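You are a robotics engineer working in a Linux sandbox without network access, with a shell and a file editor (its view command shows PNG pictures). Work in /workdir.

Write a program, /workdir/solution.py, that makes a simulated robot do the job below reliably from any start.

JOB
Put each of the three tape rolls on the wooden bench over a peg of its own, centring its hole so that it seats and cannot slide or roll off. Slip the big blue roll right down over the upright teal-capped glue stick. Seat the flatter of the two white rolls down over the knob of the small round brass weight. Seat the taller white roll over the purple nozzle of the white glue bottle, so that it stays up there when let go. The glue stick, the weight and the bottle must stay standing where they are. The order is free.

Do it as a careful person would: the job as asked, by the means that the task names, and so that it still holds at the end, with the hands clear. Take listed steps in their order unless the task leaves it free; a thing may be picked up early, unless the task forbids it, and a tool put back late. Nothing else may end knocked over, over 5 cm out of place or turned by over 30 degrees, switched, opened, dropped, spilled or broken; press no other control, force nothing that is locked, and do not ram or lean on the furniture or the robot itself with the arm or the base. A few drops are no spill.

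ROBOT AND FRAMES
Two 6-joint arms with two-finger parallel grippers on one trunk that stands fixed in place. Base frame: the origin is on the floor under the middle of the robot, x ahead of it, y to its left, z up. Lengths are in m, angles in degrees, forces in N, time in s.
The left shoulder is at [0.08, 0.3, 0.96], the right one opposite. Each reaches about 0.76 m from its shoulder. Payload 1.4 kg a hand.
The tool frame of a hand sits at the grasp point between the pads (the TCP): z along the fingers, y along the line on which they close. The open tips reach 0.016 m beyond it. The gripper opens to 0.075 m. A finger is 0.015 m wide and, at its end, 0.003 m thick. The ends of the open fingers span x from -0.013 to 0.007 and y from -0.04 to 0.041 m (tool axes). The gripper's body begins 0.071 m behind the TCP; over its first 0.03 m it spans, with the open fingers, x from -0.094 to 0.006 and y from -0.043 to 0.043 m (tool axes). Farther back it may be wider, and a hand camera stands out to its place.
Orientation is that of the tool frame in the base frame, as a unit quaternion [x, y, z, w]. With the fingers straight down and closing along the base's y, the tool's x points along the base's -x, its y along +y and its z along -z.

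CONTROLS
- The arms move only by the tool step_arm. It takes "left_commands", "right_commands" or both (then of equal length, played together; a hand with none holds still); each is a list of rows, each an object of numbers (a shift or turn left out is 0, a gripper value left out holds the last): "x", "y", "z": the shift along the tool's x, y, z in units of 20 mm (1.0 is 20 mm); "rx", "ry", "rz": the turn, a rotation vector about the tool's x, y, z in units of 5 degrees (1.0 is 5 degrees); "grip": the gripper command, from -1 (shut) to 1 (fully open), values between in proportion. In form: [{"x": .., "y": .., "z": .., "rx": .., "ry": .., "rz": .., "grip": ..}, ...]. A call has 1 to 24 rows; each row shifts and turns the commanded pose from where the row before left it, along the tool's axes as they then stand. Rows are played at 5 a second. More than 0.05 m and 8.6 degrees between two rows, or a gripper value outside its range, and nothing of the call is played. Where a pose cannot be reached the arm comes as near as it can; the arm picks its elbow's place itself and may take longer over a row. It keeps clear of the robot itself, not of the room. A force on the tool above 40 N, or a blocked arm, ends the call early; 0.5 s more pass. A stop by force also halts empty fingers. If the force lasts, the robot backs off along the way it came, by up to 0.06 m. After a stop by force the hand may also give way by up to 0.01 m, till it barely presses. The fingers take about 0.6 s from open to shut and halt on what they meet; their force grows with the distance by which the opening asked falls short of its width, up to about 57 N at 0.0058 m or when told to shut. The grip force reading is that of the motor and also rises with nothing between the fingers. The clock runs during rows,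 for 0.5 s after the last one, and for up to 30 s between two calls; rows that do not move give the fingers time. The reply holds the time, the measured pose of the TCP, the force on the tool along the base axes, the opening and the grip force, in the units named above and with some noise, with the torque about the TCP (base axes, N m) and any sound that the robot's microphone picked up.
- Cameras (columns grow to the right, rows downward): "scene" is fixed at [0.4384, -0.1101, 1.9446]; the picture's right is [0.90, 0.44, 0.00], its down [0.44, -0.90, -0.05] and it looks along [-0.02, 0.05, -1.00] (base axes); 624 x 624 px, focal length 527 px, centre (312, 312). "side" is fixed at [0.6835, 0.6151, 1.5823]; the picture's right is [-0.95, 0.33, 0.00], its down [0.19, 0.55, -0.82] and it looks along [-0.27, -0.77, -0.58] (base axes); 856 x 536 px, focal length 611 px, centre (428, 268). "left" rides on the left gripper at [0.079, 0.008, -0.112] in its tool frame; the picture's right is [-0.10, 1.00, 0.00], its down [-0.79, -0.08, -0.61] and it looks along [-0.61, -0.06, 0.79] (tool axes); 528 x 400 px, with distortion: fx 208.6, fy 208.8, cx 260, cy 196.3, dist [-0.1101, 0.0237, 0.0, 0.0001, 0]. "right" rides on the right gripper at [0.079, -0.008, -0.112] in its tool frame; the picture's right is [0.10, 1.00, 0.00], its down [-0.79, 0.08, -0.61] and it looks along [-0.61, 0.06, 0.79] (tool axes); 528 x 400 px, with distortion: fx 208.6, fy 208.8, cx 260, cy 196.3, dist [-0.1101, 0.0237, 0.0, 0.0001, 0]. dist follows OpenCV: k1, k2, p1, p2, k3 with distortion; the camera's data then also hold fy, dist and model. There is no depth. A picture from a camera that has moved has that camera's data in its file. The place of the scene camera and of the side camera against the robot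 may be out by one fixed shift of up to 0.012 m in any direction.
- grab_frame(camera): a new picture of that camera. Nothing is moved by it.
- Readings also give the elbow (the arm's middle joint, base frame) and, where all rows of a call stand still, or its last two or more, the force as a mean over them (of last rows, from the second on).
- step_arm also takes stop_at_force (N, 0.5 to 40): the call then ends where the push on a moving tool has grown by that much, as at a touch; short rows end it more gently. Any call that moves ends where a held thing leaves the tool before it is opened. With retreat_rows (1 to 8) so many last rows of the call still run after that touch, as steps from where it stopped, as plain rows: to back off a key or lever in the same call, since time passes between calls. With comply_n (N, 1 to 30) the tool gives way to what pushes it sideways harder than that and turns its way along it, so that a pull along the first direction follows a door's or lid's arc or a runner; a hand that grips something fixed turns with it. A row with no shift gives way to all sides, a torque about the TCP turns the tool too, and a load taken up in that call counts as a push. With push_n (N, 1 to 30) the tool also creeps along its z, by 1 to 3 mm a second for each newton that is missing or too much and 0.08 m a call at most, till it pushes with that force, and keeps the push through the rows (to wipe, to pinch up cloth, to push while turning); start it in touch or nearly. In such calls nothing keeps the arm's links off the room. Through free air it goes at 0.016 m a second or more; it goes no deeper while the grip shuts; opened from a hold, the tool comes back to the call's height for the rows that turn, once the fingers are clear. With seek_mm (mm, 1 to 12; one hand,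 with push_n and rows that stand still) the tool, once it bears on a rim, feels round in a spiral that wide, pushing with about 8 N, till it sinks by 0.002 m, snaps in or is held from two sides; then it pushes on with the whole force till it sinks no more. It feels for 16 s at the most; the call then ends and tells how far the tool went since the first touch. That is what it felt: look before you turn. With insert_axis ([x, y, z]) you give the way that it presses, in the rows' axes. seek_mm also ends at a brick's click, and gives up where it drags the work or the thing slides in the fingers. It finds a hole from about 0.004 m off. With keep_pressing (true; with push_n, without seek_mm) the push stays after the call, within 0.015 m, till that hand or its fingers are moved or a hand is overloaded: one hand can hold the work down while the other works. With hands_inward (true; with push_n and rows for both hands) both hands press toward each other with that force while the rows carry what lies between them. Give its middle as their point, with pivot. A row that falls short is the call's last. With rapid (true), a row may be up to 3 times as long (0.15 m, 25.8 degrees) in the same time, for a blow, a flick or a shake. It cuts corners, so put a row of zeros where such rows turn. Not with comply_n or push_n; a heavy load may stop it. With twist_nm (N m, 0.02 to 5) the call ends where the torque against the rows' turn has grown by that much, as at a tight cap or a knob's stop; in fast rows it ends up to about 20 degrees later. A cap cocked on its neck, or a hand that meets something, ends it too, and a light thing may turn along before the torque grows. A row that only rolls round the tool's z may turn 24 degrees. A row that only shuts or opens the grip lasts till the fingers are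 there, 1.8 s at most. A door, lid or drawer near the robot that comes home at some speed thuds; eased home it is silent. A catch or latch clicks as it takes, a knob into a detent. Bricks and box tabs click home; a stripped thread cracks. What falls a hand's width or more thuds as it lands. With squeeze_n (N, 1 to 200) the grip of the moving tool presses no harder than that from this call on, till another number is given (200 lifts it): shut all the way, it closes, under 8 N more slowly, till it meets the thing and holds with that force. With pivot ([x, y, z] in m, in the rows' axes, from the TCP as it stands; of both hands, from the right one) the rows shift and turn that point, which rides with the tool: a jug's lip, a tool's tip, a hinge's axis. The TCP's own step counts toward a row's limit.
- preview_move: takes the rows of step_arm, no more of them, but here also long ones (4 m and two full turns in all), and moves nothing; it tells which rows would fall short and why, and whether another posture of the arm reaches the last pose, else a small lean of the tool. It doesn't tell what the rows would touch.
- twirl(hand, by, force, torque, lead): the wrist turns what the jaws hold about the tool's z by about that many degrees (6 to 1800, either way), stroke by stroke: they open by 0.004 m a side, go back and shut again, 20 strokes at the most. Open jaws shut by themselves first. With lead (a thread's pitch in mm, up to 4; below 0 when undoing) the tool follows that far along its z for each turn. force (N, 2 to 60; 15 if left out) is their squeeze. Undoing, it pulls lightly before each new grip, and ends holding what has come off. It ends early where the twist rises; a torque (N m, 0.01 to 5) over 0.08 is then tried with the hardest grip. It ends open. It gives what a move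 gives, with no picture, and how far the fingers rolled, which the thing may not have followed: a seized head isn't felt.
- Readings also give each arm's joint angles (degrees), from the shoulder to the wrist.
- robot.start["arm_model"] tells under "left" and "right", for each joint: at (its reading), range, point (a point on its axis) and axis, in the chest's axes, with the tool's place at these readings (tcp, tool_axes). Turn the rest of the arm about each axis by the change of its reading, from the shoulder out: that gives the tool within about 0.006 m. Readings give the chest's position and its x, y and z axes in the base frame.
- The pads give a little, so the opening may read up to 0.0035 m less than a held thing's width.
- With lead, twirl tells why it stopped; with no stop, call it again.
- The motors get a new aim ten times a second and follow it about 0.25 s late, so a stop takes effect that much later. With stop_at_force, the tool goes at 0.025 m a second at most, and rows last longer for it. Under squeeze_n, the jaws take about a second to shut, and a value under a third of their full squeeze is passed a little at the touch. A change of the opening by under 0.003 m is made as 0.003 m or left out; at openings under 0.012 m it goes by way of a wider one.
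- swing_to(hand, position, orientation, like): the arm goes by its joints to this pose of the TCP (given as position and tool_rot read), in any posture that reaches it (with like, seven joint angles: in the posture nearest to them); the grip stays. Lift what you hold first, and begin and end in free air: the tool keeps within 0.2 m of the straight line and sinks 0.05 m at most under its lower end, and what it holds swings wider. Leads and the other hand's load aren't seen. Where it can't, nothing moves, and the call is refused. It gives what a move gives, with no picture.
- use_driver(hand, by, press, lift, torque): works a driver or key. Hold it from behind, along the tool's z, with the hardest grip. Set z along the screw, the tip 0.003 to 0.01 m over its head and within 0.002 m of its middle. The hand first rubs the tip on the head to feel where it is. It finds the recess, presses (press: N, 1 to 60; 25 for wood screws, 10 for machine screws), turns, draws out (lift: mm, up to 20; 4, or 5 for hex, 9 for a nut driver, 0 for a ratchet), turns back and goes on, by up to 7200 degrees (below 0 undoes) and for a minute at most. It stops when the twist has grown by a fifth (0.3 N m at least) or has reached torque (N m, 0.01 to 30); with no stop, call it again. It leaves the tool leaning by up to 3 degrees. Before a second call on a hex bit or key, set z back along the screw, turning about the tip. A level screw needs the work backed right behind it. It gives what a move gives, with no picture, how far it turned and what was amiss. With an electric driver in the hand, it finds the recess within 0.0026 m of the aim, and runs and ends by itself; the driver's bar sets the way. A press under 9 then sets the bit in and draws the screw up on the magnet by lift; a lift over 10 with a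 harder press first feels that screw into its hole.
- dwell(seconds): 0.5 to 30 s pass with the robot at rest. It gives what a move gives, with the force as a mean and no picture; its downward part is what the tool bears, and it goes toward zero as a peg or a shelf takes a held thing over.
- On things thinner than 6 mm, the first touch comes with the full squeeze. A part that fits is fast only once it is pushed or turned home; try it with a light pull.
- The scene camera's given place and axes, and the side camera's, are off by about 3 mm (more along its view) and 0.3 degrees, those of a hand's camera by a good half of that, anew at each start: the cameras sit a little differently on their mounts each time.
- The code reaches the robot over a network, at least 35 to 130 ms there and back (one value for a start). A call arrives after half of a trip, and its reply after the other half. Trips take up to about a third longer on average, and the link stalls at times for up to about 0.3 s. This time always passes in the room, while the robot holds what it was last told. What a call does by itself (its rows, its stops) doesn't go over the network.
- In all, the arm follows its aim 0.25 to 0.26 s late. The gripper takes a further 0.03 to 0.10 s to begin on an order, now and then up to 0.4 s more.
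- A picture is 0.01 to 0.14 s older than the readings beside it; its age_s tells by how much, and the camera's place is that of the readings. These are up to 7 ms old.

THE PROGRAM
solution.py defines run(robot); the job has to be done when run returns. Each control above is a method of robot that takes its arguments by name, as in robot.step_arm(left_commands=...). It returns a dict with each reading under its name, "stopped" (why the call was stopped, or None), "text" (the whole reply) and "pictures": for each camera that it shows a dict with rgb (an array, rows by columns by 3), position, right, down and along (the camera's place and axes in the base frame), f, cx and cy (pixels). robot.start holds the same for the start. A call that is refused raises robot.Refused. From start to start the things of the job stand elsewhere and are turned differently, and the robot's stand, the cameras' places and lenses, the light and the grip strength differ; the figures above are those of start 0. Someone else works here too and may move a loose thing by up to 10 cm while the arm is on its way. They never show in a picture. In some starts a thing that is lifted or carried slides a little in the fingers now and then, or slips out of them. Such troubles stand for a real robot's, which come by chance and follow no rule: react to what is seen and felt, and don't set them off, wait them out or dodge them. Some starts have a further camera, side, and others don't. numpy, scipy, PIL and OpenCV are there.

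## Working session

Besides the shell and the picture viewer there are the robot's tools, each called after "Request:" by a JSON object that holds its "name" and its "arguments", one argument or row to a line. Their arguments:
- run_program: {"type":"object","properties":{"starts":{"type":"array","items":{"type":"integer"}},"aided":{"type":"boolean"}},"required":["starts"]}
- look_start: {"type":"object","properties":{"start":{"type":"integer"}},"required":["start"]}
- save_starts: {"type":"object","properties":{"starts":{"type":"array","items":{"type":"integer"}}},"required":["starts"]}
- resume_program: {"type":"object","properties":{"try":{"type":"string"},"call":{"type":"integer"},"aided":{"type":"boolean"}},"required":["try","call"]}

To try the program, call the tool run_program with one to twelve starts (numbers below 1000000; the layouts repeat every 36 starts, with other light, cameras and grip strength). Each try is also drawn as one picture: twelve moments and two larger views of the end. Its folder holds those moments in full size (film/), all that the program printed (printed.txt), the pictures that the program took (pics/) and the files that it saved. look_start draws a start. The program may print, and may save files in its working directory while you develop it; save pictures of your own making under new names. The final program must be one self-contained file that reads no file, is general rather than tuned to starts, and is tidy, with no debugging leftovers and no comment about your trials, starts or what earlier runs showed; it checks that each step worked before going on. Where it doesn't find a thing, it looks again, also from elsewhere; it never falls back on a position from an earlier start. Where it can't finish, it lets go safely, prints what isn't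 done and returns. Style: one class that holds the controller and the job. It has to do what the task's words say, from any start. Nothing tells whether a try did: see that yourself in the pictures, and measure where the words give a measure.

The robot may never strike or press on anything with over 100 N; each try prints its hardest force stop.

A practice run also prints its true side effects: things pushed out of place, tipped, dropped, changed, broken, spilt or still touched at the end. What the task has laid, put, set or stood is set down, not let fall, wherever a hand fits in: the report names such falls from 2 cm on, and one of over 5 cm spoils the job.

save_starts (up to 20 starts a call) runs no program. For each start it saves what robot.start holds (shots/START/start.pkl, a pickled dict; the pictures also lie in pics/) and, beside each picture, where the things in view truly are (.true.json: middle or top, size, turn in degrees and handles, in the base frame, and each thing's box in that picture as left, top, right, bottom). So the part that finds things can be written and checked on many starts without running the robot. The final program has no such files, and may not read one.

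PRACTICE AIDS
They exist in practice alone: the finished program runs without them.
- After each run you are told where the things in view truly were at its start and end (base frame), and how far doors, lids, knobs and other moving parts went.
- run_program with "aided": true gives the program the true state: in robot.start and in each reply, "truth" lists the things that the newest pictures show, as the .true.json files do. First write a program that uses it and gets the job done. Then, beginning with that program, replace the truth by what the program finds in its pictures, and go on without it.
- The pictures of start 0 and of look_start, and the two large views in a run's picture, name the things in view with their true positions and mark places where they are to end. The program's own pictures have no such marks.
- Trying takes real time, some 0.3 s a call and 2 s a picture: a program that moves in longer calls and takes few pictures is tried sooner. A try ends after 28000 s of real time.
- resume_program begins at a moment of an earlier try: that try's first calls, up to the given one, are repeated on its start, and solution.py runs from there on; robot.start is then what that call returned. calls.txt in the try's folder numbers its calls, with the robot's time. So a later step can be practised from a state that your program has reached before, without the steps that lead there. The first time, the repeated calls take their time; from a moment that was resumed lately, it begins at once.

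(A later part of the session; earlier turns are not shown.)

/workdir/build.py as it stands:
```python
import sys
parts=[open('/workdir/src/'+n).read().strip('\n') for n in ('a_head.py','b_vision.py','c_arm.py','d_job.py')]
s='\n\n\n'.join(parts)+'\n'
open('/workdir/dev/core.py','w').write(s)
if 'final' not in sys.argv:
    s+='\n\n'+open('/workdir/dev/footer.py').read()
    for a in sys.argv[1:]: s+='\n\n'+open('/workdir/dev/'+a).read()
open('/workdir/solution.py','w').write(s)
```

```bash
cd /workdir && for d in runs/*; do s=$(grep -h "^SQUEEZE" $d/solution.py 2>/dev/null); n=$(grep -c "left the fingers" $d/printed.txt 2>/dev/null); echo "$(basename $d) $s slips=$n"; done | awk '{k=$2$3$4; c[k]++; if($NF!="slips=0") print}END{for(k in c) print k,c[k]}'; sed -n 10,45p runs/029_start110/calls.txt | cut -c1-220; ls runs/029_start115/pics | tail -12
```

```text
010_start5 SQUEEZE = 25 slips=1
012_start26 SQUEEZE = 25 slips=1
014_start44 SQUEEZE = 25 slips=1
017_start8 SQUEEZE = 25 slips=1
019_start14 SQUEEZE = 25 slips=2
019_start15 SQUEEZE = 25 slips=3
019_start16 SQUEEZE = 25 slips=2
019_start17 SQUEEZE = 25 slips=2
019_start18 SQUEEZE = 25 slips=2
019_start19 SQUEEZE = 25 slips=2
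019_start20 SQUEEZE = 25 slips=2
019_start21 SQUEEZE = 25 slips=2
019_start22 SQUEEZE = 25 slips=2
019_start23 SQUEEZE = 25 slips=1
019_start24 SQUEEZE = 25 slips=2
019_start25 SQUEEZE = 25 slips=2
021_start188 SQUEEZE = 25 slips=1
021_start64 SQUEEZE = 25 slips=1
022_start69 SQUEEZE = 25 slips=1
022_start71 SQUEEZE = 25 slips=1
024_start440 SQUEEZE = 25 slips=1
024_start512 SQUEEZE = 25 slips=1
024_start81 SQUEEZE = 25 slips=1
027_start94 SQUEEZE = 25 slips=1
028_start98 SQUEEZE = 25 slips=1
029_start110 SQUEEZE = 25 slips=2
029_start121 SQUEEZE = 25 slips=1
slips=0 5
SQUEEZE=25 193
10 46.4 s step_arm
11 46.5 s grab_frame
12 49.9 s step_arm
13 50.0 s grab_frame
14 52.7 s step_arm
15 52.8 s grab_frame
16 55.2 s step_arm
17 57.4 s step_arm
18 59.7 s step_arm
19 62.1 s step_arm
20 67.3 s step_arm
21 67.4 s grab_frame
22 86.0 s step_arm
23 91.5 s step_arm
24 91.6 s grab_frame
25 94.8 s step_arm
26 94.8 s grab_frame
27 97.6 s step_arm
28 97.7 s grab_frame
29 99.8 s step_arm
30 102.2 s step_arm
31 104.5 s step_arm
32 104.6 s grab_frame
33 105.1 s grab_frame
34 110.2 s step_arm
35 112.7 s step_arm
36 117.7 s step_arm
37 117.8 s grab_frame
38 135.0 s step_arm
39 140.8 s step_arm
40 140.9 s grab_frame
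41 143.9 s step_arm
42 144.0 s grab_frame
43 146.6 s step_arm
44 146.7 s grab_frame
45 148.7 s step_arm
102_scene.json
102_scene.png
104_left.json
104_left.png
107_left.json
107_left.png
110_left.json
110_left.png
119_left.json
119_left.png
124_scene.json
124_scene.png
```

```bash
cd /workdir && echo "SQUEEZE = 50" > dev/sq50.py && python3 build.py sq50.py && tail -3 solution.py && cat dev/footer.py
```

```text
SQUEEZE = 50
import pickle, time, traceback, copy
np.set_printoptions(precision=1, suppress=True, linewidth=200)
NAMES={"blue roll":"masking tape","glue stick":"glue stick","flat roll":"narrow tape roll","weight":"brass paper weight","tall roll":"medium tape roll","bottle":"glue bottle"}
LOG=[]
def log(*a): LOG.append(' '.join(str(x) for x in a))
class Spy:
    def __init__(s,robot):
        s.r=robot; s.Refused=robot.Refused; s.start=robot.start; s.calls=[]; s.truth={}; s.n=0; s.t=0; s.pics=0; s.note('start',{},robot.start)
    def note(s,fn,k,r):
        c=dict(r); c['pictures']={n:{a:b for a,b in p.items() if a!='rgb'} for n,p in (r.get('pictures') or {}).items()}
        s.calls.append((fn,k,c)); s.t=r.get('t',s.t)
        for x in r.get('truth') or []: s.truth[x['name']]=x
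    def __getattr__(s,fn):
        def f(**k):
            s.n+=1; s.pics+=fn=='grab_frame'
            try: r=getattr(s.r,fn)(**k)
            except s.Refused as e:
                s.calls.append((fn,k,{'refused':str(e)})); raise
            s.note(fn,k,r); return r
        return f
_fit=fit
FITS=[]
def fit(view,guess,*a,**k):
    r=_fit(view,guess,*a,**k); FITS.append((guess,r)); return r
class Dev(Job):
    moves=[]
    snaps=[]
    hook=None
    def err(s,t):
        x=s.robot.truth.get(NAMES[t.name])
        return '' if x is None else str(((t.foot+t.axis*t.shape.height/2-x['centre'])*1e3).round(1))
    def take_view(s,c):
        s.view=super().take_view(c); return s.view
    def fuse(s,view,measure,seen,noise):
        v,_,sp=s.expect(measure); d=seen-v; m=d@np.linalg.inv(sp+noise)@d
        s.chi.append('%.0f'%m); return super().fuse(view,measure,seen,noise)
    def look(s,camera,wanted=()):
        s.snaps.append((s.robot.n+1,camera,list(wanted),copy.deepcopy({k:v for k,v in s.__dict__.items() if k not in ('robot','view')})))
        FITS.clear(); s.chi=[]; sight=super().look(camera,wanted); seen=sight.seen
        last={g.name:r for g,r in FITS}
        if s.load: last[s.load.name]=max([r for g,r in FITS if r and g.name==s.load.name],key=lambda r:r.support,default=None)
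        log('#%d'%s.robot.n,'look',camera,' '.join('%s%s:%.2f/%.1f/%.1f'%('' if n in seen else '!',n[:4],r.support,r.match,r.share) for n,r in last.items() if r).replace('0.','.'),'chi',','.join(s.chi))
        if s.load and s.load.arm==camera:
            g=np.linalg.inv(s.load.grasp); c=s.carried(); o=''
            if PEG_OF[c.name] in s.axes:
                p=s.thing(PEG_OF[c.name]); o='rel %s'%((c.foot-p.foot)*1e3)+(' err %s %s'%(s.err(c),s.err(p)) if s.robot.truth else '')
            log('      inhand',g[:3,3]*1e3,'pitch %.1f side %.1f tilt %.1f'%(np.arctan2(-g[0,2],-g[2,2])/DEG,g[1,2]/DEG,tilt_of(c.axis)/DEG),o)
        if Dev.hook: Dev.hook(s,seen)
        return sight
    def follow(s,arm,tools,*a,**k):
        h=s.hands[arm]; q0=h.joints; c0=solve_joints(arm,h.command); t0=s.tool(arm); want=s.postures(arm,tools)[0][-1]
        super().follow(arm,tools,*a,**k)
        e=(link_frames(arm,h.joints)[-1]-link_frames(arm,want)[-1])[:3,3]; Y=turn_about(UP,h.joints[0])
        s.moves.append((s.robot.n,arm,q0,c0,want,h.joints,solve_joints(arm,h.command),s.load.name if s.load else None))
        log('#%d'%s.robot.n,'move',arm,len(tools),(tools[-1]-t0)[:3,3]@Y*1e3,'off',e@Y*1e3)
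    def send(s,arm,rows,*a,**o):
        try: super().send(arm,rows,*a,**o)
        finally:
            if 'grip' in rows[0]: log('#%d'%s.robot.n,'grip',arm,rows[0],s.hands[arm].opening)
    def choose(s,names):
        t=time.time(); p=super().choose(names)
        if p: log('PLAN',p.name,p.arm,'cost %.1f pitch %.0f heading %.0f'%(p.cost,np.arccos(-p.hold[2,2])/DEG,np.arctan2(-p.hold[0,1],p.hold[1,1])/DEG),'%.1fs'%(time.time()-t),[(t.name[:4],s.err(t)) for t in s.things()] if s.robot.truth else '')
        return p
    def attempt(s,step,*a):
        log('STEP',step.__name__); ok=super().attempt(step,*a)
        if not ok: log('FAILED',step.__name__); print('  at call',s.robot.n,step.__name__)
        return ok
def run(robot):
    spy=Spy(robot); t=time.time()
    try:
        job=Dev(spy); job.work()
    except Exception:
        print(traceback.format_exc()[-1500:])
    finally:
        print('calls',spy.n,'pics',spy.pics,'t',spy.t,'real %.0f'%(time.time()-t))
        open('log.txt','w').write('\n'.join(LOG)+'\n')
        pickle.dump((spy.calls,Dev.moves,Dev.snaps),open('calls.pkl','wb'))
```

Request:
{"name": "run_program", "arguments": {
  "starts": [110,121,98,94,81,69],
  "aided": true
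}}

```text
start 110: the program ran to its end; ended at 194 s after 92 calls; force stops 0; side effects: none; picture: runs/030_start110/film.png
truly, at the start (base frame, m): masking tape middle [0.537, 0.153, 0.892], turned -75.0 degrees; glue stick middle [0.487, 0.056, 0.928], turned -94.0 degrees; narrow tape roll middle [0.446, -0.127, 0.886], turned -170.0 degrees; brass paper weight middle [0.55, -0.05, 0.902], turned -94.0 degrees; medium tape roll middle [0.468, -0.229, 0.892], turned -132.0 degrees; glue bottle middle [0.494, -0.317, 0.967], turned 53.0 degrees; light pad middle [0.56, 0.46, 0.888], turned -90.0 degrees; light pad key middle [0.47, 0.612, 0.897], slid to -0.0 (shut 0.0, open 0.002); right press bench drawer middle [0.558, 0.083, 0.741], slid to 0.0 (shut 0.0, open 0.385)
truly, at the end (base frame, m): masking tape middle [0.485, 0.063, 0.892], turned -77.0 degrees; glue stick middle [0.487, 0.056, 0.928], turned -94.0 degrees; narrow tape roll middle [0.549, -0.05, 0.907], turned -167.0 degrees; brass paper weight middle [0.55, -0.05, 0.902], turned -94.0 degrees; medium tape roll middle [0.496, -0.317, 1.042], turned -114.0 degrees; glue bottle middle [0.494, -0.317, 0.967], turned 53.0 degrees; light pad middle [0.56, 0.46, 0.888], turned -90.0 degrees
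truly, parts that move: light pad key slides from 0 (shut) to 2 (open) mm: -0 at the start, -0 to -0 on the way, -0 at the end; right press bench drawer slides from 0 (shut) to 385 (open) mm: 0 at the start, 0 to 0 on the way, 0 at the end; screw press platen slides from 0 (shut) to 60 (open) mm: 0 at the start, 0 to 0 on the way, 0 at the end; screw press bar turns from 0 (shut) to 200 (open) degrees: 0 at the start, 0 to 0 on the way, 0 at the end
calls 92 pics 34 t 193.8 real 239

start 121: the program ran to its end; ended at 197 s after 96 calls; force stops 0; side effects: none; picture: runs/030_start121/film.png
truly, at the start (base frame, m): masking tape middle [0.551, 0.228, 0.892], turned -25.0 degrees; glue stick middle [0.516, 0.112, 0.928], turned 36.0 degrees; narrow tape roll middle [0.417, 0.029, 0.886], turned -81.0 degrees; brass paper weight middle [0.575, -0.064, 0.902], turned -39.0 degrees; medium tape roll middle [0.429, -0.076, 0.892], turned -44.0 degrees; glue bottle middle [0.554, -0.286, 0.967], turned 74.0 degrees; light pad middle [0.61, 0.51, 0.888], turned -90.0 degrees; right press bench drawer middle [0.608, 0.133, 0.741], slid to 0.0 (shut 0.0, open 0.385); light pad key middle [0.52, 0.662, 0.897], slid to -0.0 (shut 0.0, open 0.002)
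truly, at the end (base frame, m): masking tape middle [0.516, 0.119, 0.892], turned -45.0 degrees; glue stick middle [0.516, 0.112, 0.928], turned 36.0 degrees; narrow tape roll middle [0.576, -0.064, 0.907], turned -99.0 degrees; brass paper weight middle [0.576, -0.064, 0.902], turned -39.0 degrees; medium tape roll middle [0.555, -0.286, 1.042], turned -73.0 degrees; glue bottle middle [0.554, -0.286, 0.967], turned 75.0 degrees; light pad middle [0.61, 0.51, 0.888], turned -90.0 degrees
truly, parts that move: right press bench drawer slides from 0 (shut) to 385 (open) mm: 0 at the start, 0 to 0 on the way, 0 at the end; light pad key slides from 0 (shut) to 2 (open) mm: -0 at the start, -0 to -0 on the way, -0 at the end; screw press platen slides from 0 (shut) to 60 (open) mm: 0 at the start, 0 to 0 on the way, 0 at the end; screw press bar turns from 0 (shut) to 200 (open) degrees: 0 at the start, 0 to 0 on the way, 0 at the end
calls 96 pics 34 t 196.6 real 235

start 98: the program ran to its end; ended at 254 s after 113 calls; force stops 0; side effects: none; picture: runs/030_start98/film.png
truly, at the start (base frame, m): masking tape middle [0.458, 0.139, 0.892], turned -57.0 degrees; glue stick middle [0.639, 0.089, 0.928], turned 119.0 degrees; narrow tape roll middle [0.498, 0.004, 0.886], turned -138.0 degrees; brass paper weight middle [0.647, -0.102, 0.902], turned -161.0 degrees; medium tape roll middle [0.511, -0.141, 0.892], turned -180.0 degrees; glue bottle middle [0.584, -0.294, 0.967], turned -85.0 degrees; light pad middle [0.61, 0.51, 0.888], turned -90.0 degrees; right press bench drawer middle [0.608, 0.133, 0.741], slid to 0.0 (shut 0.0, open 0.385)
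truly, at the end (base frame, m): masking tape middle [0.637, 0.084, 0.892], turned -65.0 degrees; glue stick middle [0.639, 0.089, 0.928], turned 119.0 degrees; narrow tape roll middle [0.647, -0.102, 0.907], turned -154.0 degrees; brass paper weight middle [0.647, -0.102, 0.902], turned -161.0 degrees; medium tape roll middle [0.583, -0.294, 1.042], turned 161.0 degrees; glue bottle middle [0.584, -0.294, 0.967], turned -85.0 degrees; light pad middle [0.61, 0.51, 0.888], turned -90.0 degrees
truly, parts that move: right press bench drawer slides from 0 (shut) to 385 (open) mm: 0 at the start, 0 to 0 on the way, 0 at the end; screw press platen slides from 0 (shut) to 60 (open) mm: 0 at the start, 0 to 0 on the way, 0 at the end; screw press bar turns from 0 (shut) to 200 (open) degrees: 0 at the start, 0 to 0 on the way, 0 at the end
Setback: the blue roll has left the fingers.
  at call 18 pick
calls 113 pics 39 t 253.8 real 309

start 94: the program ran to its end; ended at 203 s after 95 calls; force stops 0; side effects: none; picture: runs/030_start94/film.png
truly, at the start (base frame, m): masking tape middle [0.585, 0.191, 0.892], turned -176.0 degrees; glue stick middle [0.546, 0.074, 0.928], turned 88.0 degrees; narrow tape roll middle [0.417, -0.068, 0.886], turned 41.0 degrees; brass paper weight middle [0.649, 0.036, 0.902], turned -28.0 degrees; medium tape roll middle [0.507, -0.139, 0.892], turned -84.0 degrees; glue bottle middle [0.585, -0.175, 0.967], turned 158.0 degrees; light pad middle [0.61, 0.51, 0.888], turned -90.0 degrees; right press bench drawer middle [0.608, 0.133, 0.741], slid to 0.0 (shut 0.0, open 0.385); light pad key middle [0.52, 0.662, 0.897], slid to -0.0 (shut 0.0, open 0.002)
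truly, at the end (base frame, m): masking tape middle [0.548, 0.079, 0.892], turned 170.0 degrees; glue stick middle [0.546, 0.074, 0.928], turned 88.0 degrees; narrow tape roll middle [0.65, 0.036, 0.907], turned 38.0 degrees; brass paper weight middle [0.649, 0.036, 0.902], turned -28.0 degrees; medium tape roll middle [0.584, -0.175, 1.042], turned -90.0 degrees; glue bottle middle [0.585, -0.175, 0.967], turned 158.0 degrees; light pad middle [0.61, 0.51, 0.888], turned -90.0 degrees
truly, parts that move: right press bench drawer slides from 0 (shut) to 385 (open) mm: 0 at the start, 0 to 0 on the way, 0 at the end; light pad key slides from 0 (shut) to 2 (open) mm: -0 at the start, -0 to -0 on the way, -0 at the end; screw press platen slides from 0 (shut) to 60 (open) mm: 0 at the start, 0 to 0 on the way, 0 at the end; screw press bar turns from 0 (shut) to 200 (open) degrees: 0 at the start, 0 to 0 on the way, 0 at the end
calls 95 pics 34 t 202.6 real 245

start 81: the program ran to its end; ended at 224 s after 105 calls; force stops 0; side effects: none; picture: runs/030_start81/film.png
truly, at the start (base frame, m): masking tape middle [0.501, 0.121, 0.892], turned 109.0 degrees; glue stick middle [0.627, 0.06, 0.928], turned -100.0 degrees; narrow tape roll middle [0.507, -0.013, 0.886], turned -32.0 degrees; brass paper weight middle [0.646, -0.091, 0.902], turned -5.0 degrees; medium tape roll middle [0.607, -0.184, 0.892], turned 79.0 degrees; glue bottle middle [0.643, -0.28, 0.967], turned 26.0 degrees; light pad middle [0.61, 0.51, 0.888], turned -90.0 degrees; right press bench drawer middle [0.608, 0.133, 0.741], slid to 0.0 (shut 0.0, open 0.385); light pad key middle [0.52, 0.662, 0.897], slid to -0.0 (shut 0.0, open 0.002)
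truly, at the end (base frame, m): masking tape middle [0.63, 0.066, 0.892], turned 112.0 degrees; glue stick middle [0.627, 0.06, 0.928], turned -100.0 degrees; narrow tape roll middle [0.642, -0.092, 0.907], turned -46.0 degrees; brass paper weight middle [0.646, -0.091, 0.902], turned -4.0 degrees; medium tape roll middle [0.644, -0.28, 1.042], turned 80.0 degrees; glue bottle middle [0.643, -0.28, 0.967], turned 26.0 degrees; light pad middle [0.61, 0.51, 0.888], turned -90.0 degrees
truly, parts that move: right press bench drawer slides from 0 (shut) to 385 (open) mm: 0 at the start, 0 to 0 on the way, 0 at the end; light pad key slides from 0 (shut) to 2 (open) mm: -0 at the start, -0 to -0 on the way, -0 at the end; screw press platen slides from 0 (shut) to 60 (open) mm: 0 at the start, 0 to 0 on the way, 0 at the end; screw press bar turns from 0 (shut) to 200 (open) degrees: 0 at the start, 0 to 0 on the way, 0 at the end
calls 105 pics 35 t 224.1 real 258

start 69: the program ran to its end; ended at 221 s after 98 calls; force stops 0; side effects: none; picture: runs/030_start69/film.png
truly, at the start (base frame, m): masking tape middle [0.432, 0.236, 0.892], turned 13.0 degrees; glue stick middle [0.638, 0.21, 0.928], turned -31.0 degrees; narrow tape roll middle [0.463, 0.072, 0.886], turned -6.0 degrees; brass paper weight middle [0.579, 0.066, 0.902], turned 148.0 degrees; medium tape roll middle [0.509, -0.064, 0.892], turned 119.0 degrees; glue bottle middle [0.551, -0.192, 0.967], turned -156.0 degrees; right press bench drawer middle [0.608, 0.233, 0.741], slid to 0.0 (shut 0.0, open 0.385); light pad middle [0.61, 0.61, 0.888], turned -90.0 degrees
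truly, at the end (base frame, m): masking tape middle [0.635, 0.206, 0.893], turned 3.0 degrees; glue stick middle [0.638, 0.21, 0.928], turned -31.0 degrees; narrow tape roll middle [0.579, 0.066, 0.907], turned 0.0 degrees; brass paper weight middle [0.579, 0.066, 0.902], turned 148.0 degrees; medium tape roll middle [0.552, -0.191, 1.042], turned 103.0 degrees; glue bottle middle [0.551, -0.192, 0.967], turned -156.0 degrees
truly, parts that move: right press bench drawer slides from 0 (shut) to 385 (open) mm: 0 at the start, 0 to 0 on the way, 0 at the end; screw press platen slides from 0 (shut) to 60 (open) mm: 0 at the start, 0 to 0 on the way, 0 at the end; screw press bar turns from 0 (shut) to 200 (open) degrees: 0 at the start, 0 to 0 on the way, 0 at the end
calls 98 pics 34 t 221.1 real 273
```

```bash
cd /workdir && python3 build.py && tail -2 solution.py
```

```text
        open('log.txt','w').write('\n'.join(LOG)+'\n')
        pickle.dump((spy.calls,Dev.moves,Dev.snaps),open('calls.pkl','wb'))
```

Request:
{"name": "run_program", "arguments": {
  "starts": [110,121,98,94,81,69],
  "aided": true
}}

```text
start 110: the program ran to its end; ended at 253 s after 118 calls; force stops 0; side effects: none; picture: runs/031_start110/film.png
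truly, at the start (base frame, m): masking tape middle [0.537, 0.153, 0.892], turned -75.0 degrees; glue stick middle [0.487, 0.056, 0.928], turned -94.0 degrees; narrow tape roll middle [0.446, -0.127, 0.886], turned -170.0 degrees; brass paper weight middle [0.55, -0.05, 0.902], turned -94.0 degrees; medium tape roll middle [0.468, -0.229, 0.892], turned -132.0 degrees; glue bottle middle [0.494, -0.317, 0.967], turned 53.0 degrees; light pad middle [0.56, 0.46, 0.888], turned -90.0 degrees; light pad key middle [0.47, 0.612, 0.897], slid to -0.0 (shut 0.0, open 0.002); right press bench drawer middle [0.558, 0.083, 0.741], slid to 0.0 (shut 0.0, open 0.385)
truly, at the end (base frame, m): masking tape middle [0.496, 0.057, 0.892], turned -70.0 degrees; glue stick middle [0.487, 0.056, 0.928], turned -94.0 degrees; narrow tape roll middle [0.55, -0.051, 0.907], turned -167.0 degrees; brass paper weight middle [0.55, -0.05, 0.902], turned -94.0 degrees; medium tape roll middle [0.495, -0.316, 1.042], turned -113.0 degrees; glue bottle middle [0.494, -0.317, 0.967], turned 53.0 degrees; light pad middle [0.56, 0.46, 0.888], turned -90.0 degrees
truly, parts that move: light pad key slides from 0 (shut) to 2 (open) mm: -0 at the start, -0 to -0 on the way, -0 at the end; right press bench drawer slides from 0 (shut) to 385 (open) mm: 0 at the start, 0 to 0 on the way, 0 at the end; screw press platen slides from 0 (shut) to 60 (open) mm: 0 at the start, 0 to 0 on the way, 0 at the end; screw press bar turns from 0 (shut) to 200 (open) degrees: 0 at the start, 0 to 0 on the way, 0 at the end
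Setback: the blue roll has left the fingers.
  at call 24 seat
calls 118 pics 41 t 252.9 real 334

start 121: the program ran to its end; ended at 202 s after 99 calls; force stops 0; side effects: none; picture: runs/031_start121/film.png
truly, at the start (base frame, m): masking tape middle [0.551, 0.228, 0.892], turned -25.0 degrees; glue stick middle [0.516, 0.112, 0.928], turned 36.0 degrees; narrow tape roll middle [0.417, 0.029, 0.886], turned -81.0 degrees; brass paper weight middle [0.575, -0.064, 0.902], turned -39.0 degrees; medium tape roll middle [0.429, -0.076, 0.892], turned -44.0 degrees; glue bottle middle [0.554, -0.286, 0.967], turned 74.0 degrees; light pad middle [0.61, 0.51, 0.888], turned -90.0 degrees; right press bench drawer middle [0.608, 0.133, 0.741], slid to 0.0 (shut 0.0, open 0.385); light pad key middle [0.52, 0.662, 0.897], slid to -0.0 (shut 0.0, open 0.002)
truly, at the end (base frame, m): masking tape middle [0.516, 0.119, 0.892], turned -40.0 degrees; glue stick middle [0.516, 0.112, 0.928], turned 36.0 degrees; narrow tape roll middle [0.574, -0.064, 0.907], turned -99.0 degrees; brass paper weight middle [0.575, -0.064, 0.902], turned -39.0 degrees; medium tape roll middle [0.557, -0.286, 1.042], turned -73.0 degrees; glue bottle middle [0.554, -0.286, 0.967], turned 75.0 degrees; light pad middle [0.61, 0.51, 0.888], turned -90.0 degrees
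truly, parts that move: right press bench drawer slides from 0 (shut) to 385 (open) mm: 0 at the start, 0 to 0 on the way, 0 at the end; light pad key slides from 0 (shut) to 2 (open) mm: -0 at the start, -0 to -0 on the way, -0 at the end; screw press platen slides from 0 (shut) to 60 (open) mm: 0 at the start, 0 to 0 on the way, 0 at the end; screw press bar turns from 0 (shut) to 200 (open) degrees: 0 at the start, 0 to 0 on the way, 0 at the end
calls 99 pics 35 t 202.3 real 263

start 98: the program ran to its end; ended at 209 s after 99 calls; force stops 0; side effects: none; picture: runs/031_start98/film.png
truly, at the start (base frame, m): masking tape middle [0.458, 0.139, 0.892], turned -57.0 degrees; glue stick middle [0.639, 0.089, 0.928], turned 119.0 degrees; narrow tape roll middle [0.498, 0.004, 0.886], turned -138.0 degrees; brass paper weight middle [0.647, -0.102, 0.902], turned -161.0 degrees; medium tape roll middle [0.511, -0.141, 0.892], turned -180.0 degrees; glue bottle middle [0.584, -0.294, 0.967], turned -85.0 degrees; light pad middle [0.61, 0.51, 0.888], turned -90.0 degrees; right press bench drawer middle [0.608, 0.133, 0.741], slid to 0.0 (shut 0.0, open 0.385)
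truly, at the end (base frame, m): masking tape middle [0.64, 0.084, 0.893], turned -55.0 degrees; glue stick middle [0.639, 0.089, 0.928], turned 119.0 degrees; narrow tape roll middle [0.646, -0.102, 0.907], turned -155.0 degrees; brass paper weight middle [0.647, -0.102, 0.902], turned -161.0 degrees; medium tape roll middle [0.586, -0.294, 1.042], turned 162.0 degrees; glue bottle middle [0.584, -0.294, 0.967], turned -85.0 degrees; light pad middle [0.61, 0.51, 0.888], turned -90.0 degrees
truly, parts that move: right press bench drawer slides from 0 (shut) to 385 (open) mm: 0 at the start, 0 to 0 on the way, 0 at the end; screw press platen slides from 0 (shut) to 60 (open) mm: 0 at the start, 0 to 0 on the way, 0 at the end; screw press bar turns from 0 (shut) to 200 (open) degrees: 0 at the start, 0 to 0 on the way, 0 at the end
calls 99 pics 34 t 208.8 real 268

start 94: the program ran to its end; ended at 241 s after 112 calls; force stops 0; side effects: none; picture: runs/031_start94/film.png
truly, at the start (base frame, m): masking tape middle [0.585, 0.191, 0.892], turned -176.0 degrees; glue stick middle [0.546, 0.074, 0.928], turned 88.0 degrees; narrow tape roll middle [0.417, -0.068, 0.886], turned 41.0 degrees; brass paper weight middle [0.649, 0.036, 0.902], turned -28.0 degrees; medium tape roll middle [0.507, -0.139, 0.892], turned -84.0 degrees; glue bottle middle [0.585, -0.175, 0.967], turned 158.0 degrees; light pad middle [0.61, 0.51, 0.888], turned -90.0 degrees; right press bench drawer middle [0.608, 0.133, 0.741], slid to 0.0 (shut 0.0, open 0.385); light pad key middle [0.52, 0.662, 0.897], slid to -0.0 (shut 0.0, open 0.002)
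truly, at the end (base frame, m): masking tape middle [0.545, 0.08, 0.892], turned 179.0 degrees; glue stick middle [0.546, 0.074, 0.928], turned 88.0 degrees; narrow tape roll middle [0.648, 0.035, 0.907], turned 38.0 degrees; brass paper weight middle [0.649, 0.036, 0.902], turned -28.0 degrees; medium tape roll middle [0.585, -0.175, 1.042], turned -91.0 degrees; glue bottle middle [0.585, -0.175, 0.967], turned 158.0 degrees; light pad middle [0.61, 0.51, 0.888], turned -90.0 degrees
truly, parts that move: right press bench drawer slides from 0 (shut) to 385 (open) mm: 0 at the start, 0 to 0 on the way, 0 at the end; light pad key slides from 0 (shut) to 2 (open) mm: -0 at the start, -0 to -0 on the way, -0 at the end; screw press platen slides from 0 (shut) to 60 (open) mm: 0 at the start, 0 to 0 on the way, 0 at the end; screw press bar turns from 0 (shut) to 200 (open) degrees: 0 at the start, 0 to 0 on the way, 0 at the end
Setback: the left arm was stopped: stopped in row 8 (left hand): the held thing left the tool; the commanded pose is now the measured one.
  at call 53 pick
Setback: the blue roll has left the fingers.
  at call 54 lift
calls 112 pics 38 t 240.9 real 283

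start 81: the program ran to its end; ended at 247 s after 114 calls; force stops 0; side effects: none; picture: runs/031_start81/film.png
truly, at the start (base frame, m): masking tape middle [0.501, 0.121, 0.892], turned 109.0 degrees; glue stick middle [0.627, 0.06, 0.928], turned -100.0 degrees; narrow tape roll middle [0.507, -0.013, 0.886], turned -32.0 degrees; brass paper weight middle [0.646, -0.091, 0.902], turned -5.0 degrees; medium tape roll middle [0.607, -0.184, 0.892], turned 79.0 degrees; glue bottle middle [0.643, -0.28, 0.967], turned 26.0 degrees; light pad middle [0.61, 0.51, 0.888], turned -90.0 degrees; right press bench drawer middle [0.608, 0.133, 0.741], slid to 0.0 (shut 0.0, open 0.385); light pad key middle [0.52, 0.662, 0.897], slid to -0.0 (shut 0.0, open 0.002)
truly, at the end (base frame, m): masking tape middle [0.623, 0.056, 0.892], turned 107.0 degrees; glue stick middle [0.627, 0.06, 0.928], turned -100.0 degrees; narrow tape roll middle [0.642, -0.092, 0.907], turned -49.0 degrees; brass paper weight middle [0.641, -0.092, 0.902], turned -4.0 degrees; medium tape roll middle [0.643, -0.28, 1.042], turned 80.0 degrees; glue bottle middle [0.643, -0.28, 0.967], turned 26.0 degrees; light pad middle [0.61, 0.51, 0.888], turned -90.0 degrees
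truly, parts that move: right press bench drawer slides from 0 (shut) to 385 (open) mm: 0 at the start, 0 to 0 on the way, 0 at the end; light pad key slides from 0 (shut) to 2 (open) mm: -0 at the start, -0 to -0 on the way, -0 at the end; screw press platen slides from 0 (shut) to 60 (open) mm: 0 at the start, 0 to 0 on the way, 0 at the end; screw press bar turns from 0 (shut) to 200 (open) degrees: 0 at the start, 0 to 0 on the way, 0 at the end
calls 114 pics 35 t 246.7 real 326

start 69: the program ran to its end; ended at 220 s after 102 calls; force stops 0; side effects: none; picture: runs/031_start69/film.png
truly, at the start (base frame, m): masking tape middle [0.432, 0.236, 0.892], turned 13.0 degrees; glue stick middle [0.638, 0.21, 0.928], turned -31.0 degrees; narrow tape roll middle [0.463, 0.072, 0.886], turned -6.0 degrees; brass paper weight middle [0.579, 0.066, 0.902], turned 148.0 degrees; medium tape roll middle [0.509, -0.064, 0.892], turned 119.0 degrees; glue bottle middle [0.551, -0.192, 0.967], turned -156.0 degrees; right press bench drawer middle [0.608, 0.233, 0.741], slid to 0.0 (shut 0.0, open 0.385); light pad middle [0.61, 0.61, 0.888], turned -90.0 degrees
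truly, at the end (base frame, m): masking tape middle [0.636, 0.206, 0.893], turned -9.0 degrees; glue stick middle [0.638, 0.21, 0.928], turned -31.0 degrees; narrow tape roll middle [0.577, 0.067, 0.907], turned 0.0 degrees; brass paper weight middle [0.579, 0.066, 0.902], turned 148.0 degrees; medium tape roll middle [0.552, -0.192, 1.042], turned 103.0 degrees; glue bottle middle [0.551, -0.192, 0.967], turned -156.0 degrees
truly, parts that move: right press bench drawer slides from 0 (shut) to 385 (open) mm: 0 at the start, 0 to 0 on the way, 0 at the end; screw press platen slides from 0 (shut) to 60 (open) mm: 0 at the start, 0 to 0 on the way, 0 at the end; screw press bar turns from 0 (shut) to 200 (open) degrees: 0 at the start, 0 to 0 on the way, 0 at the end
calls 102 pics 35 t 219.6 real 271
```

```bash
cd /workdir && cat dev/lg.sh | head -20; grep -n "PLAN\|STEP\|FAIL" runs/031_start81/log.txt | cut -c1-120; cat dev/tr2.py
```

```text
#!/usr/bin/env python3
# condensed log: lg.sh run from to [f = full]
import sys,re
run=sys.argv[1]; a,b=(int(x) for x in (sys.argv[2:4] or (0,9999))); n=0; full='f' in sys.argv; keep=(); out=''
P={'blue':'glue','flat':'weig','tall':'bott'}
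for l in open(f'/workdir/runs/{run}/log.txt'):
    m=re.match(r'#(\d+)',l)
    if m: n=int(m.group(1))
    if l.startswith('PLAN'): keep=(l[5:9],P[l[5:9]]); l=l.split('[')[0]
    if not a<=n<=b: continue
    if ' look ' in l and not full and keep:
        w=l.split(); l=' '.join([w[0],w[2]]+[x for x in w[3:] if x.lstrip('!')[:4] in keep]+([w[-1]] if re.search(r'\d\d',w[-1]) and 'chi' in l else []))
    l=re.sub(r' +',' ',l.rstrip()).replace('[ ','[').replace(' ]',']').replace('/1.0/1.0','').replace('/1.0','/1').replace('right','R').replace('left','L').replace(' move','').replace('inhand','in').replace('pitch ','p').replace('side ','s').replace('tilt ','t')
    l=re.sub(r'(?<!\d)0\.(?=\d)','.',l)
    out+=(l if l.startswith(' in') else '\n'+l)
print(out)
2:STEP lift
4:STEP park
6:STEP lift
8:STEP park
13:STEP park
14:STEP park
15:PLAN blue roll left cost 12.7 pitch 51 heading -22 28.3s [('blue', '[ 5.1 -0.8  0.4]'), ('weig', '[ 3.9 -1.6 -0. ]'),
16:STEP pick
29:STEP seat
50:STEP park
53:STEP park
54:STEP park
55:PLAN flat roll right cost 14.7 pitch 48 heading 32 1.2s [('blue', '[ 2.8 -2.5  0.7]'), ('weig', '[ 2.  -2.6 -0.1]'), 
56:STEP pick
70:STEP seat
105:STEP park
108:STEP park
109:STEP park
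110:PLAN tall roll right cost 6.4 pitch 51 heading 2 0.1s [('blue', '[ 3.7 -2.9  0.8]'), ('weig', '[ 2.8 -2.9 -0.2]'), (
111:STEP pick
125:STEP seat
144:STEP park
147:STEP park
148:STEP park
# tr2.py run lo hi names...: true poses of several things
import sys; sys.path+=['/workdir/dev']
from rp import *
r=Run(sys.argv[1].replace('_','_start')); lo,hi=map(int,sys.argv[2:4]); names=sys.argv[4:]
for n,(fn,k,c) in enumerate(r.calls):
    if lo<=n<=hi:
        out=[]
        for x in c.get('truth') or []:
            if any(x['name'].startswith(s) for s in names):
                out.append(f"{x['name'][:6]} {np.round(np.array(x['centre'])*1e3)} t{x.get('tilt')}")
        print(n,fn[:4],c.get('t'),' | '.join(out), [c.get(a+'_gripper_width') for a in ('left','right')])
```

```bash
cd /workdir && python3 dev/lg.sh 031_start81 44 82; python3 dev/tr2.py 031_81 54 80 narrow brass | cut -c1-130; python3 dev/lg.sh 031_start94 48 56;  python3 dev/tr2.py 031_94 50 56 mask; python3 dev/lg.sh 031_start110 16 26;  python3 dev/tr2.py 031_110 16 26 mask; grep -h PLAN runs/028*/log.txt | awk '{print $2,$4,$11}' | grep -v "^tall" | tr '\n' ';'
```

```text
#44 R 8 [2.1 6.9 -33.2] off [-1. -1.1 -2.4]
#45 R flat:.90/.8/1 weig:.96
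#46 R 5 [.9 .9 -22.6] off [.3 -.3 .1]
#47 R flat:.89/.7/1 weig:.93
#48 R 2 [-.2 1. -9.7] off [.4 .5 2.7]
#49 R 1 [-.5 -.7 -2.9] off [.2 -.2 .1]
#50 grip R {'grip': -1.0} .0508
#51 R 5 [0. 0. 35.] off [-.3 -.3 -3.3]
#52 R weig:.80 flat:.85/.8/.9 in [8.6 -0. 16.4] p48.1 s.0 t4.3 rel [-138.9 80.4 32.7] err [1.6 -2.7 -.6] [1.9 -2.9 -.2]
STEP seat
#53 scene weig:.83
#54 R 9 [28.8 -90.8 23.] off [-.6 -.7 -2.1]
#55 R weig:.91 flat:.91/.9/.9 in [8.6 -0. 16.4] p48.1 s.0 t11.3 rel [-74.5 7.3 55.1] err [2.3 -2. 1.7] [1.9 -2.9 -.2]
#56 R 9 [61.4 -31.5 9.7] off [.5 2.7 1.1]
#57 R weig:.71 flat:.93/1/.9 in [8.6 -0. 16.4] p48.1 s.0 t13.6 rel [-6.1 2.1 66.9] err [1.4 -2.2 1.4] [1.9 -2.9 -.2]
#58 R 2 [-0. -4. -8.7] off [-1.3 -.8 -0.]
#59 R 2 [1.3 1.3 -5.9] off [.5 -.8 -1.]
#60 R 1 [-.5 1.1 1.] off [-.2 -.8 -1.5]
#61 R weig:.84 flat:.88/1/.9 in [8.6 -0. 16.4] p48.1 s.0 t11.8 rel [-5. -3.1 50.1] err [1.7 -2.5 1.7] [1.9 -2.9 -.2]
#62 R 1 [.2 1.3 1.7] off [.6 -.4 .2]
#63 R weig:.78 flat:.91/1/.9 in [8.6 -0. 16.4] p48.1 s.0 t12.1 rel [-4.4 -2.5 51.9] err [1.4 -2.9 1.5] [2. -3. -.2]
#64 R 8 [6.4 .9 -16.8] off [.1 .3 6.2]
#65 R 11 [1. 0. -13.9] off [1.4 .6 3.2]
#66 R 4 [-.7 -.7 -7.6] off [.9 .2 3.2]
#67 R 1 [-.8 -.2 -4.5] off [1.4 -.2 5.5]
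#68 R 6 [-4.4 .2 1.2] off [3.2 .3 3.3]
#69 R 6 [-3.2 -.2 -10.] off [3.6 .4 6.1]
#70 R 7 [-6.7 -.4 1.2] off [4.4 .5 5.1]
#71 R 7 [-4.3 -.5 -12.3] off [4.3 -.2 7.4]
#72 R 7 [-6. .3 1.1] off [5.3 .1 4.8]
#73 R 8 [-4.9 -.1 -12.8] off [5.6 .3 8.8]
#74 R 8 [-5.6 1. 1.] off [4.6 -0. 4.2]
#75 R 9 [-4.1 .1 -13.2] off [5. .1 7.]
#76 R 7 [-5.3 -2.5 1.1] off [4.7 -.3 3.3]
#77 R 8 [-4.3 .4 -11.8] off [5. .7 5.2]
#78 R 7 [-8. -.6 1.2] off [4.8 .5 5.8]
#79 R 7 [-4.6 -.5 -13.1] off [5. .4 7.3]
#80 grip R {'grip': .7600000000000002} .0657
#81 R 8 [0. 0. 60.] off [.5 -.4 1.5]
#82 R flat:.78/1/.8 weig:.80/1/.7 0,1,0,2,31,0,28,5
STEP park
54 step 122.3 narrow [570. -85. 939.] t12 | brass  [646. -91. 902.] t0 [0.0273, 0.0508]
55 grab None narrow [570. -85. 939.] t12 | brass  [646. -91. 902.] t0 [None, None]
56 step 126.5 narrow [639. -90. 951.] t14 | brass  [646. -91. 902.] t0 [0.0273, 0.0508]
57 grab None narrow [639. -90. 951.] t14 | brass  [646. -91. 902.] t0 [None, None]
58 step 128.8 narrow [639. -95. 942.] t13 | brass  [646. -91. 902.] t0 [0.0273, 0.0508]
59 step 130.4 narrow [640. -95. 935.] t13 | brass  [646. -91. 902.] t0 [0.0273, 0.0508]
60 step 131.8 narrow [640. -95. 934.] t13 | brass  [646. -91. 902.] t0 [0.0273, 0.0508]
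61 grab None narrow [640. -95. 934.] t13 | brass  [646. -91. 902.] t0 [None, None]
62 step 133.8 narrow [641. -94. 936.] t13 | brass  [646. -91. 902.] t0 [0.0273, 0.0508]
63 grab None narrow [641. -94. 936.] t13 | brass  [646. -91. 902.] t0 [None, None]
64 step 137.1 narrow [646. -91. 926.] t11 | brass  [647. -91. 902.] t0 [0.0273, 0.0508]
65 step 140.6 narrow [647. -91. 914.] t5 | brass  [647. -91. 902.] t0 [0.0273, 0.0508]
66 step 142.6 narrow [647. -91. 910.] t2 | brass  [647. -91. 902.] t0 [0.0273, 0.0508]
67 step 144.2 narrow [647. -90. 910.] t2 | brass  [647. -91. 902.] t0 [0.0273, 0.0508]
68 step 146.7 narrow [647. -91. 916.] t6 | brass  [647. -91. 902.] t0 [0.0273, 0.0508]
69 step 149.1 narrow [647. -91. 911.] t3 | brass  [647. -91. 902.] t0 [0.0273, 0.0508]
70 step 151.8 narrow [645. -91. 918.] t7 | brass  [645. -91. 902.] t0 [0.0273, 0.0508]
71 step 154.4 narrow [645. -91. 913.] t3 | brass  [645. -91. 902.] t0 [0.0273, 0.0508]
72 step 157.1 narrow [645. -91. 920.] t8 | brass  [645. -91. 902.] t0 [0.0273, 0.0508]
73 step 159.9 narrow [644. -91. 915.] t4 | brass  [644. -91. 902.] t0 [0.0273, 0.0508]
74 step 162.8 narrow [644. -91. 921.] t8 | brass  [644. -91. 902.] t0 [0.0273, 0.0508]
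75 step 165.8 narrow [644. -91. 914.] t4 | brass  [644. -91. 902.] t0 [0.0273, 0.0508]
76 step 168.5 narrow [644. -91. 919.] t8 | brass  [644. -91. 902.] t0 [0.0273, 0.0508]
77 step 171.4 narrow [644. -91. 911.] t3 | brass  [644. -91. 902.] t0 [0.0273, 0.0508]
78 step 174.0 narrow [642. -92. 919.] t7 | brass  [642. -92. 902.] t0 [0.0273, 0.0508]
79 step 176.7 narrow [641. -92. 913.] t3 | brass  [641. -92. 902.] t0 [0.0273, 0.0508]
80 step 177.9 narrow [642. -92. 907.] t0 | brass  [641. -92. 902.] t0 [0.0273, 0.0657]

#48 L 2 [-1.3 .2 -11.3] off [-.7 .3 -1.3]
#49 L 1 [.6 -.3 1.3] off [1.1 .4 1.9]
#50 L 1 [-1.1 -.4 -1.9] off [-1.7 -.5 -1.5]
#51 L 1 [1.6 .5 1.5] off [-0. -.1 .1]
#52 grip L {'grip': -1.0} .0186
FAILED pick
STEP lift
FAILED lift
STEP park
#55 L 20 [-326.4 54. 104.4] off [-.8 -1.1 3.3]
#56 scene glue:.93/.9/1 blue:.89
STEP park
STEP park
PLAN blue roll L cost 12.7 p51 heading -12 4.6s
STEP pick
50 step 119.3 maskin [585. 191. 892.] t0 [0.0429, 0.0656]
51 step 120.7 maskin [585. 191. 892.] t0 [0.0429, 0.0656]
52 step 122.9 maskin [584. 192. 893.] t0 [0.0186, 0.0656]
53 step 124.8 maskin [588. 189. 892.] t0 [0.013, 0.0656]
54 step 127.2 maskin [588. 189. 892.] t0 [0.0, 0.0656]
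55 step 132.8 maskin [588. 189. 892.] t0 [0.0, 0.0656]
56 grab None maskin [588. 189. 892.] t0 [None, None]

#16 L 2 [1. .4 -9.6] off [.5 -.1 1.2]
#17 L 1 [-.6 .1 -1.3] off [1.5 1. 1.6]
#18 L 1 [-1.5 -1. -1.7] off [1.1 1. 1.5]
#19 L 1 [-1.1 -1. -1.5] off [-.8 .3 -.4]
#20 grip L {'grip': -1.0} .0201
#21 L 5 [0. 0. 35.] off [-3.8 .3 -9.2]
#22 L glue:.85/.8/1 blue:.99/1/.9 in [14.2 -45.6 13.2] p51.0 s.4 t3.0 rel [46.9 98.8 24.7] err [-2.1 -2.6 -.7] [-2.3 -2.5 .5]
STEP seat
#23 scene glue:.75
FAILED seat
STEP lift
#25 L 6 [0. 0. 40.] off [.9 -.5 4.7]
STEP park
#26 L 15 [-229.4 96.3 25.4] off [2.1 .9 3.5]
16 step 51.3 maskin [537. 153. 892.] t0 [0.0429, 0.075]
17 step 52.7 maskin [537. 153. 892.] t0 [0.0429, 0.075]
18 step 54.1 maskin [537. 153. 892.] t0 [0.0429, 0.075]
19 step 55.6 maskin [537. 153. 892.] t0 [0.0429, 0.075]
20 step 57.8 maskin [537. 154. 893.] t0 [0.0201, 0.075]
21 step 60.0 maskin [533. 155. 918.] t3 [0.0201, 0.075]
22 grab None maskin [533. 155. 918.] t3 [None, None]
23 grab None maskin [533. 155. 918.] t3 [None, None]
24 step 64.6 maskin [550. 185. 892.] t0 [0.0, 0.075]
25 step 67.0 maskin [550. 185. 892.] t0 [0.0, 0.075]
26 step 71.7 maskin [550. 185. 892.] t0 [0.0, 0.075]
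blue left 72.1s;flat right 4.1s;blue left 125.9s;flat right 0.4s;blue left 28.2s;flat right 7.7s;blue right 84.0s;flat right 3.4s;blue left 76.7s;flat left 2.8s;blue left 93.6s;flat left 4.3s;blue left 61.3s;flat left 3.1s;blue left 93.1s;flat left 7.1s;flat right 63.4s;blue right 13.8s;blue left 63.2s;flat left 3.7s;blue left 48.4s;blue left 83.6s;flat right 0.6s;flat right 35.8s;blue left 22.8s;
```

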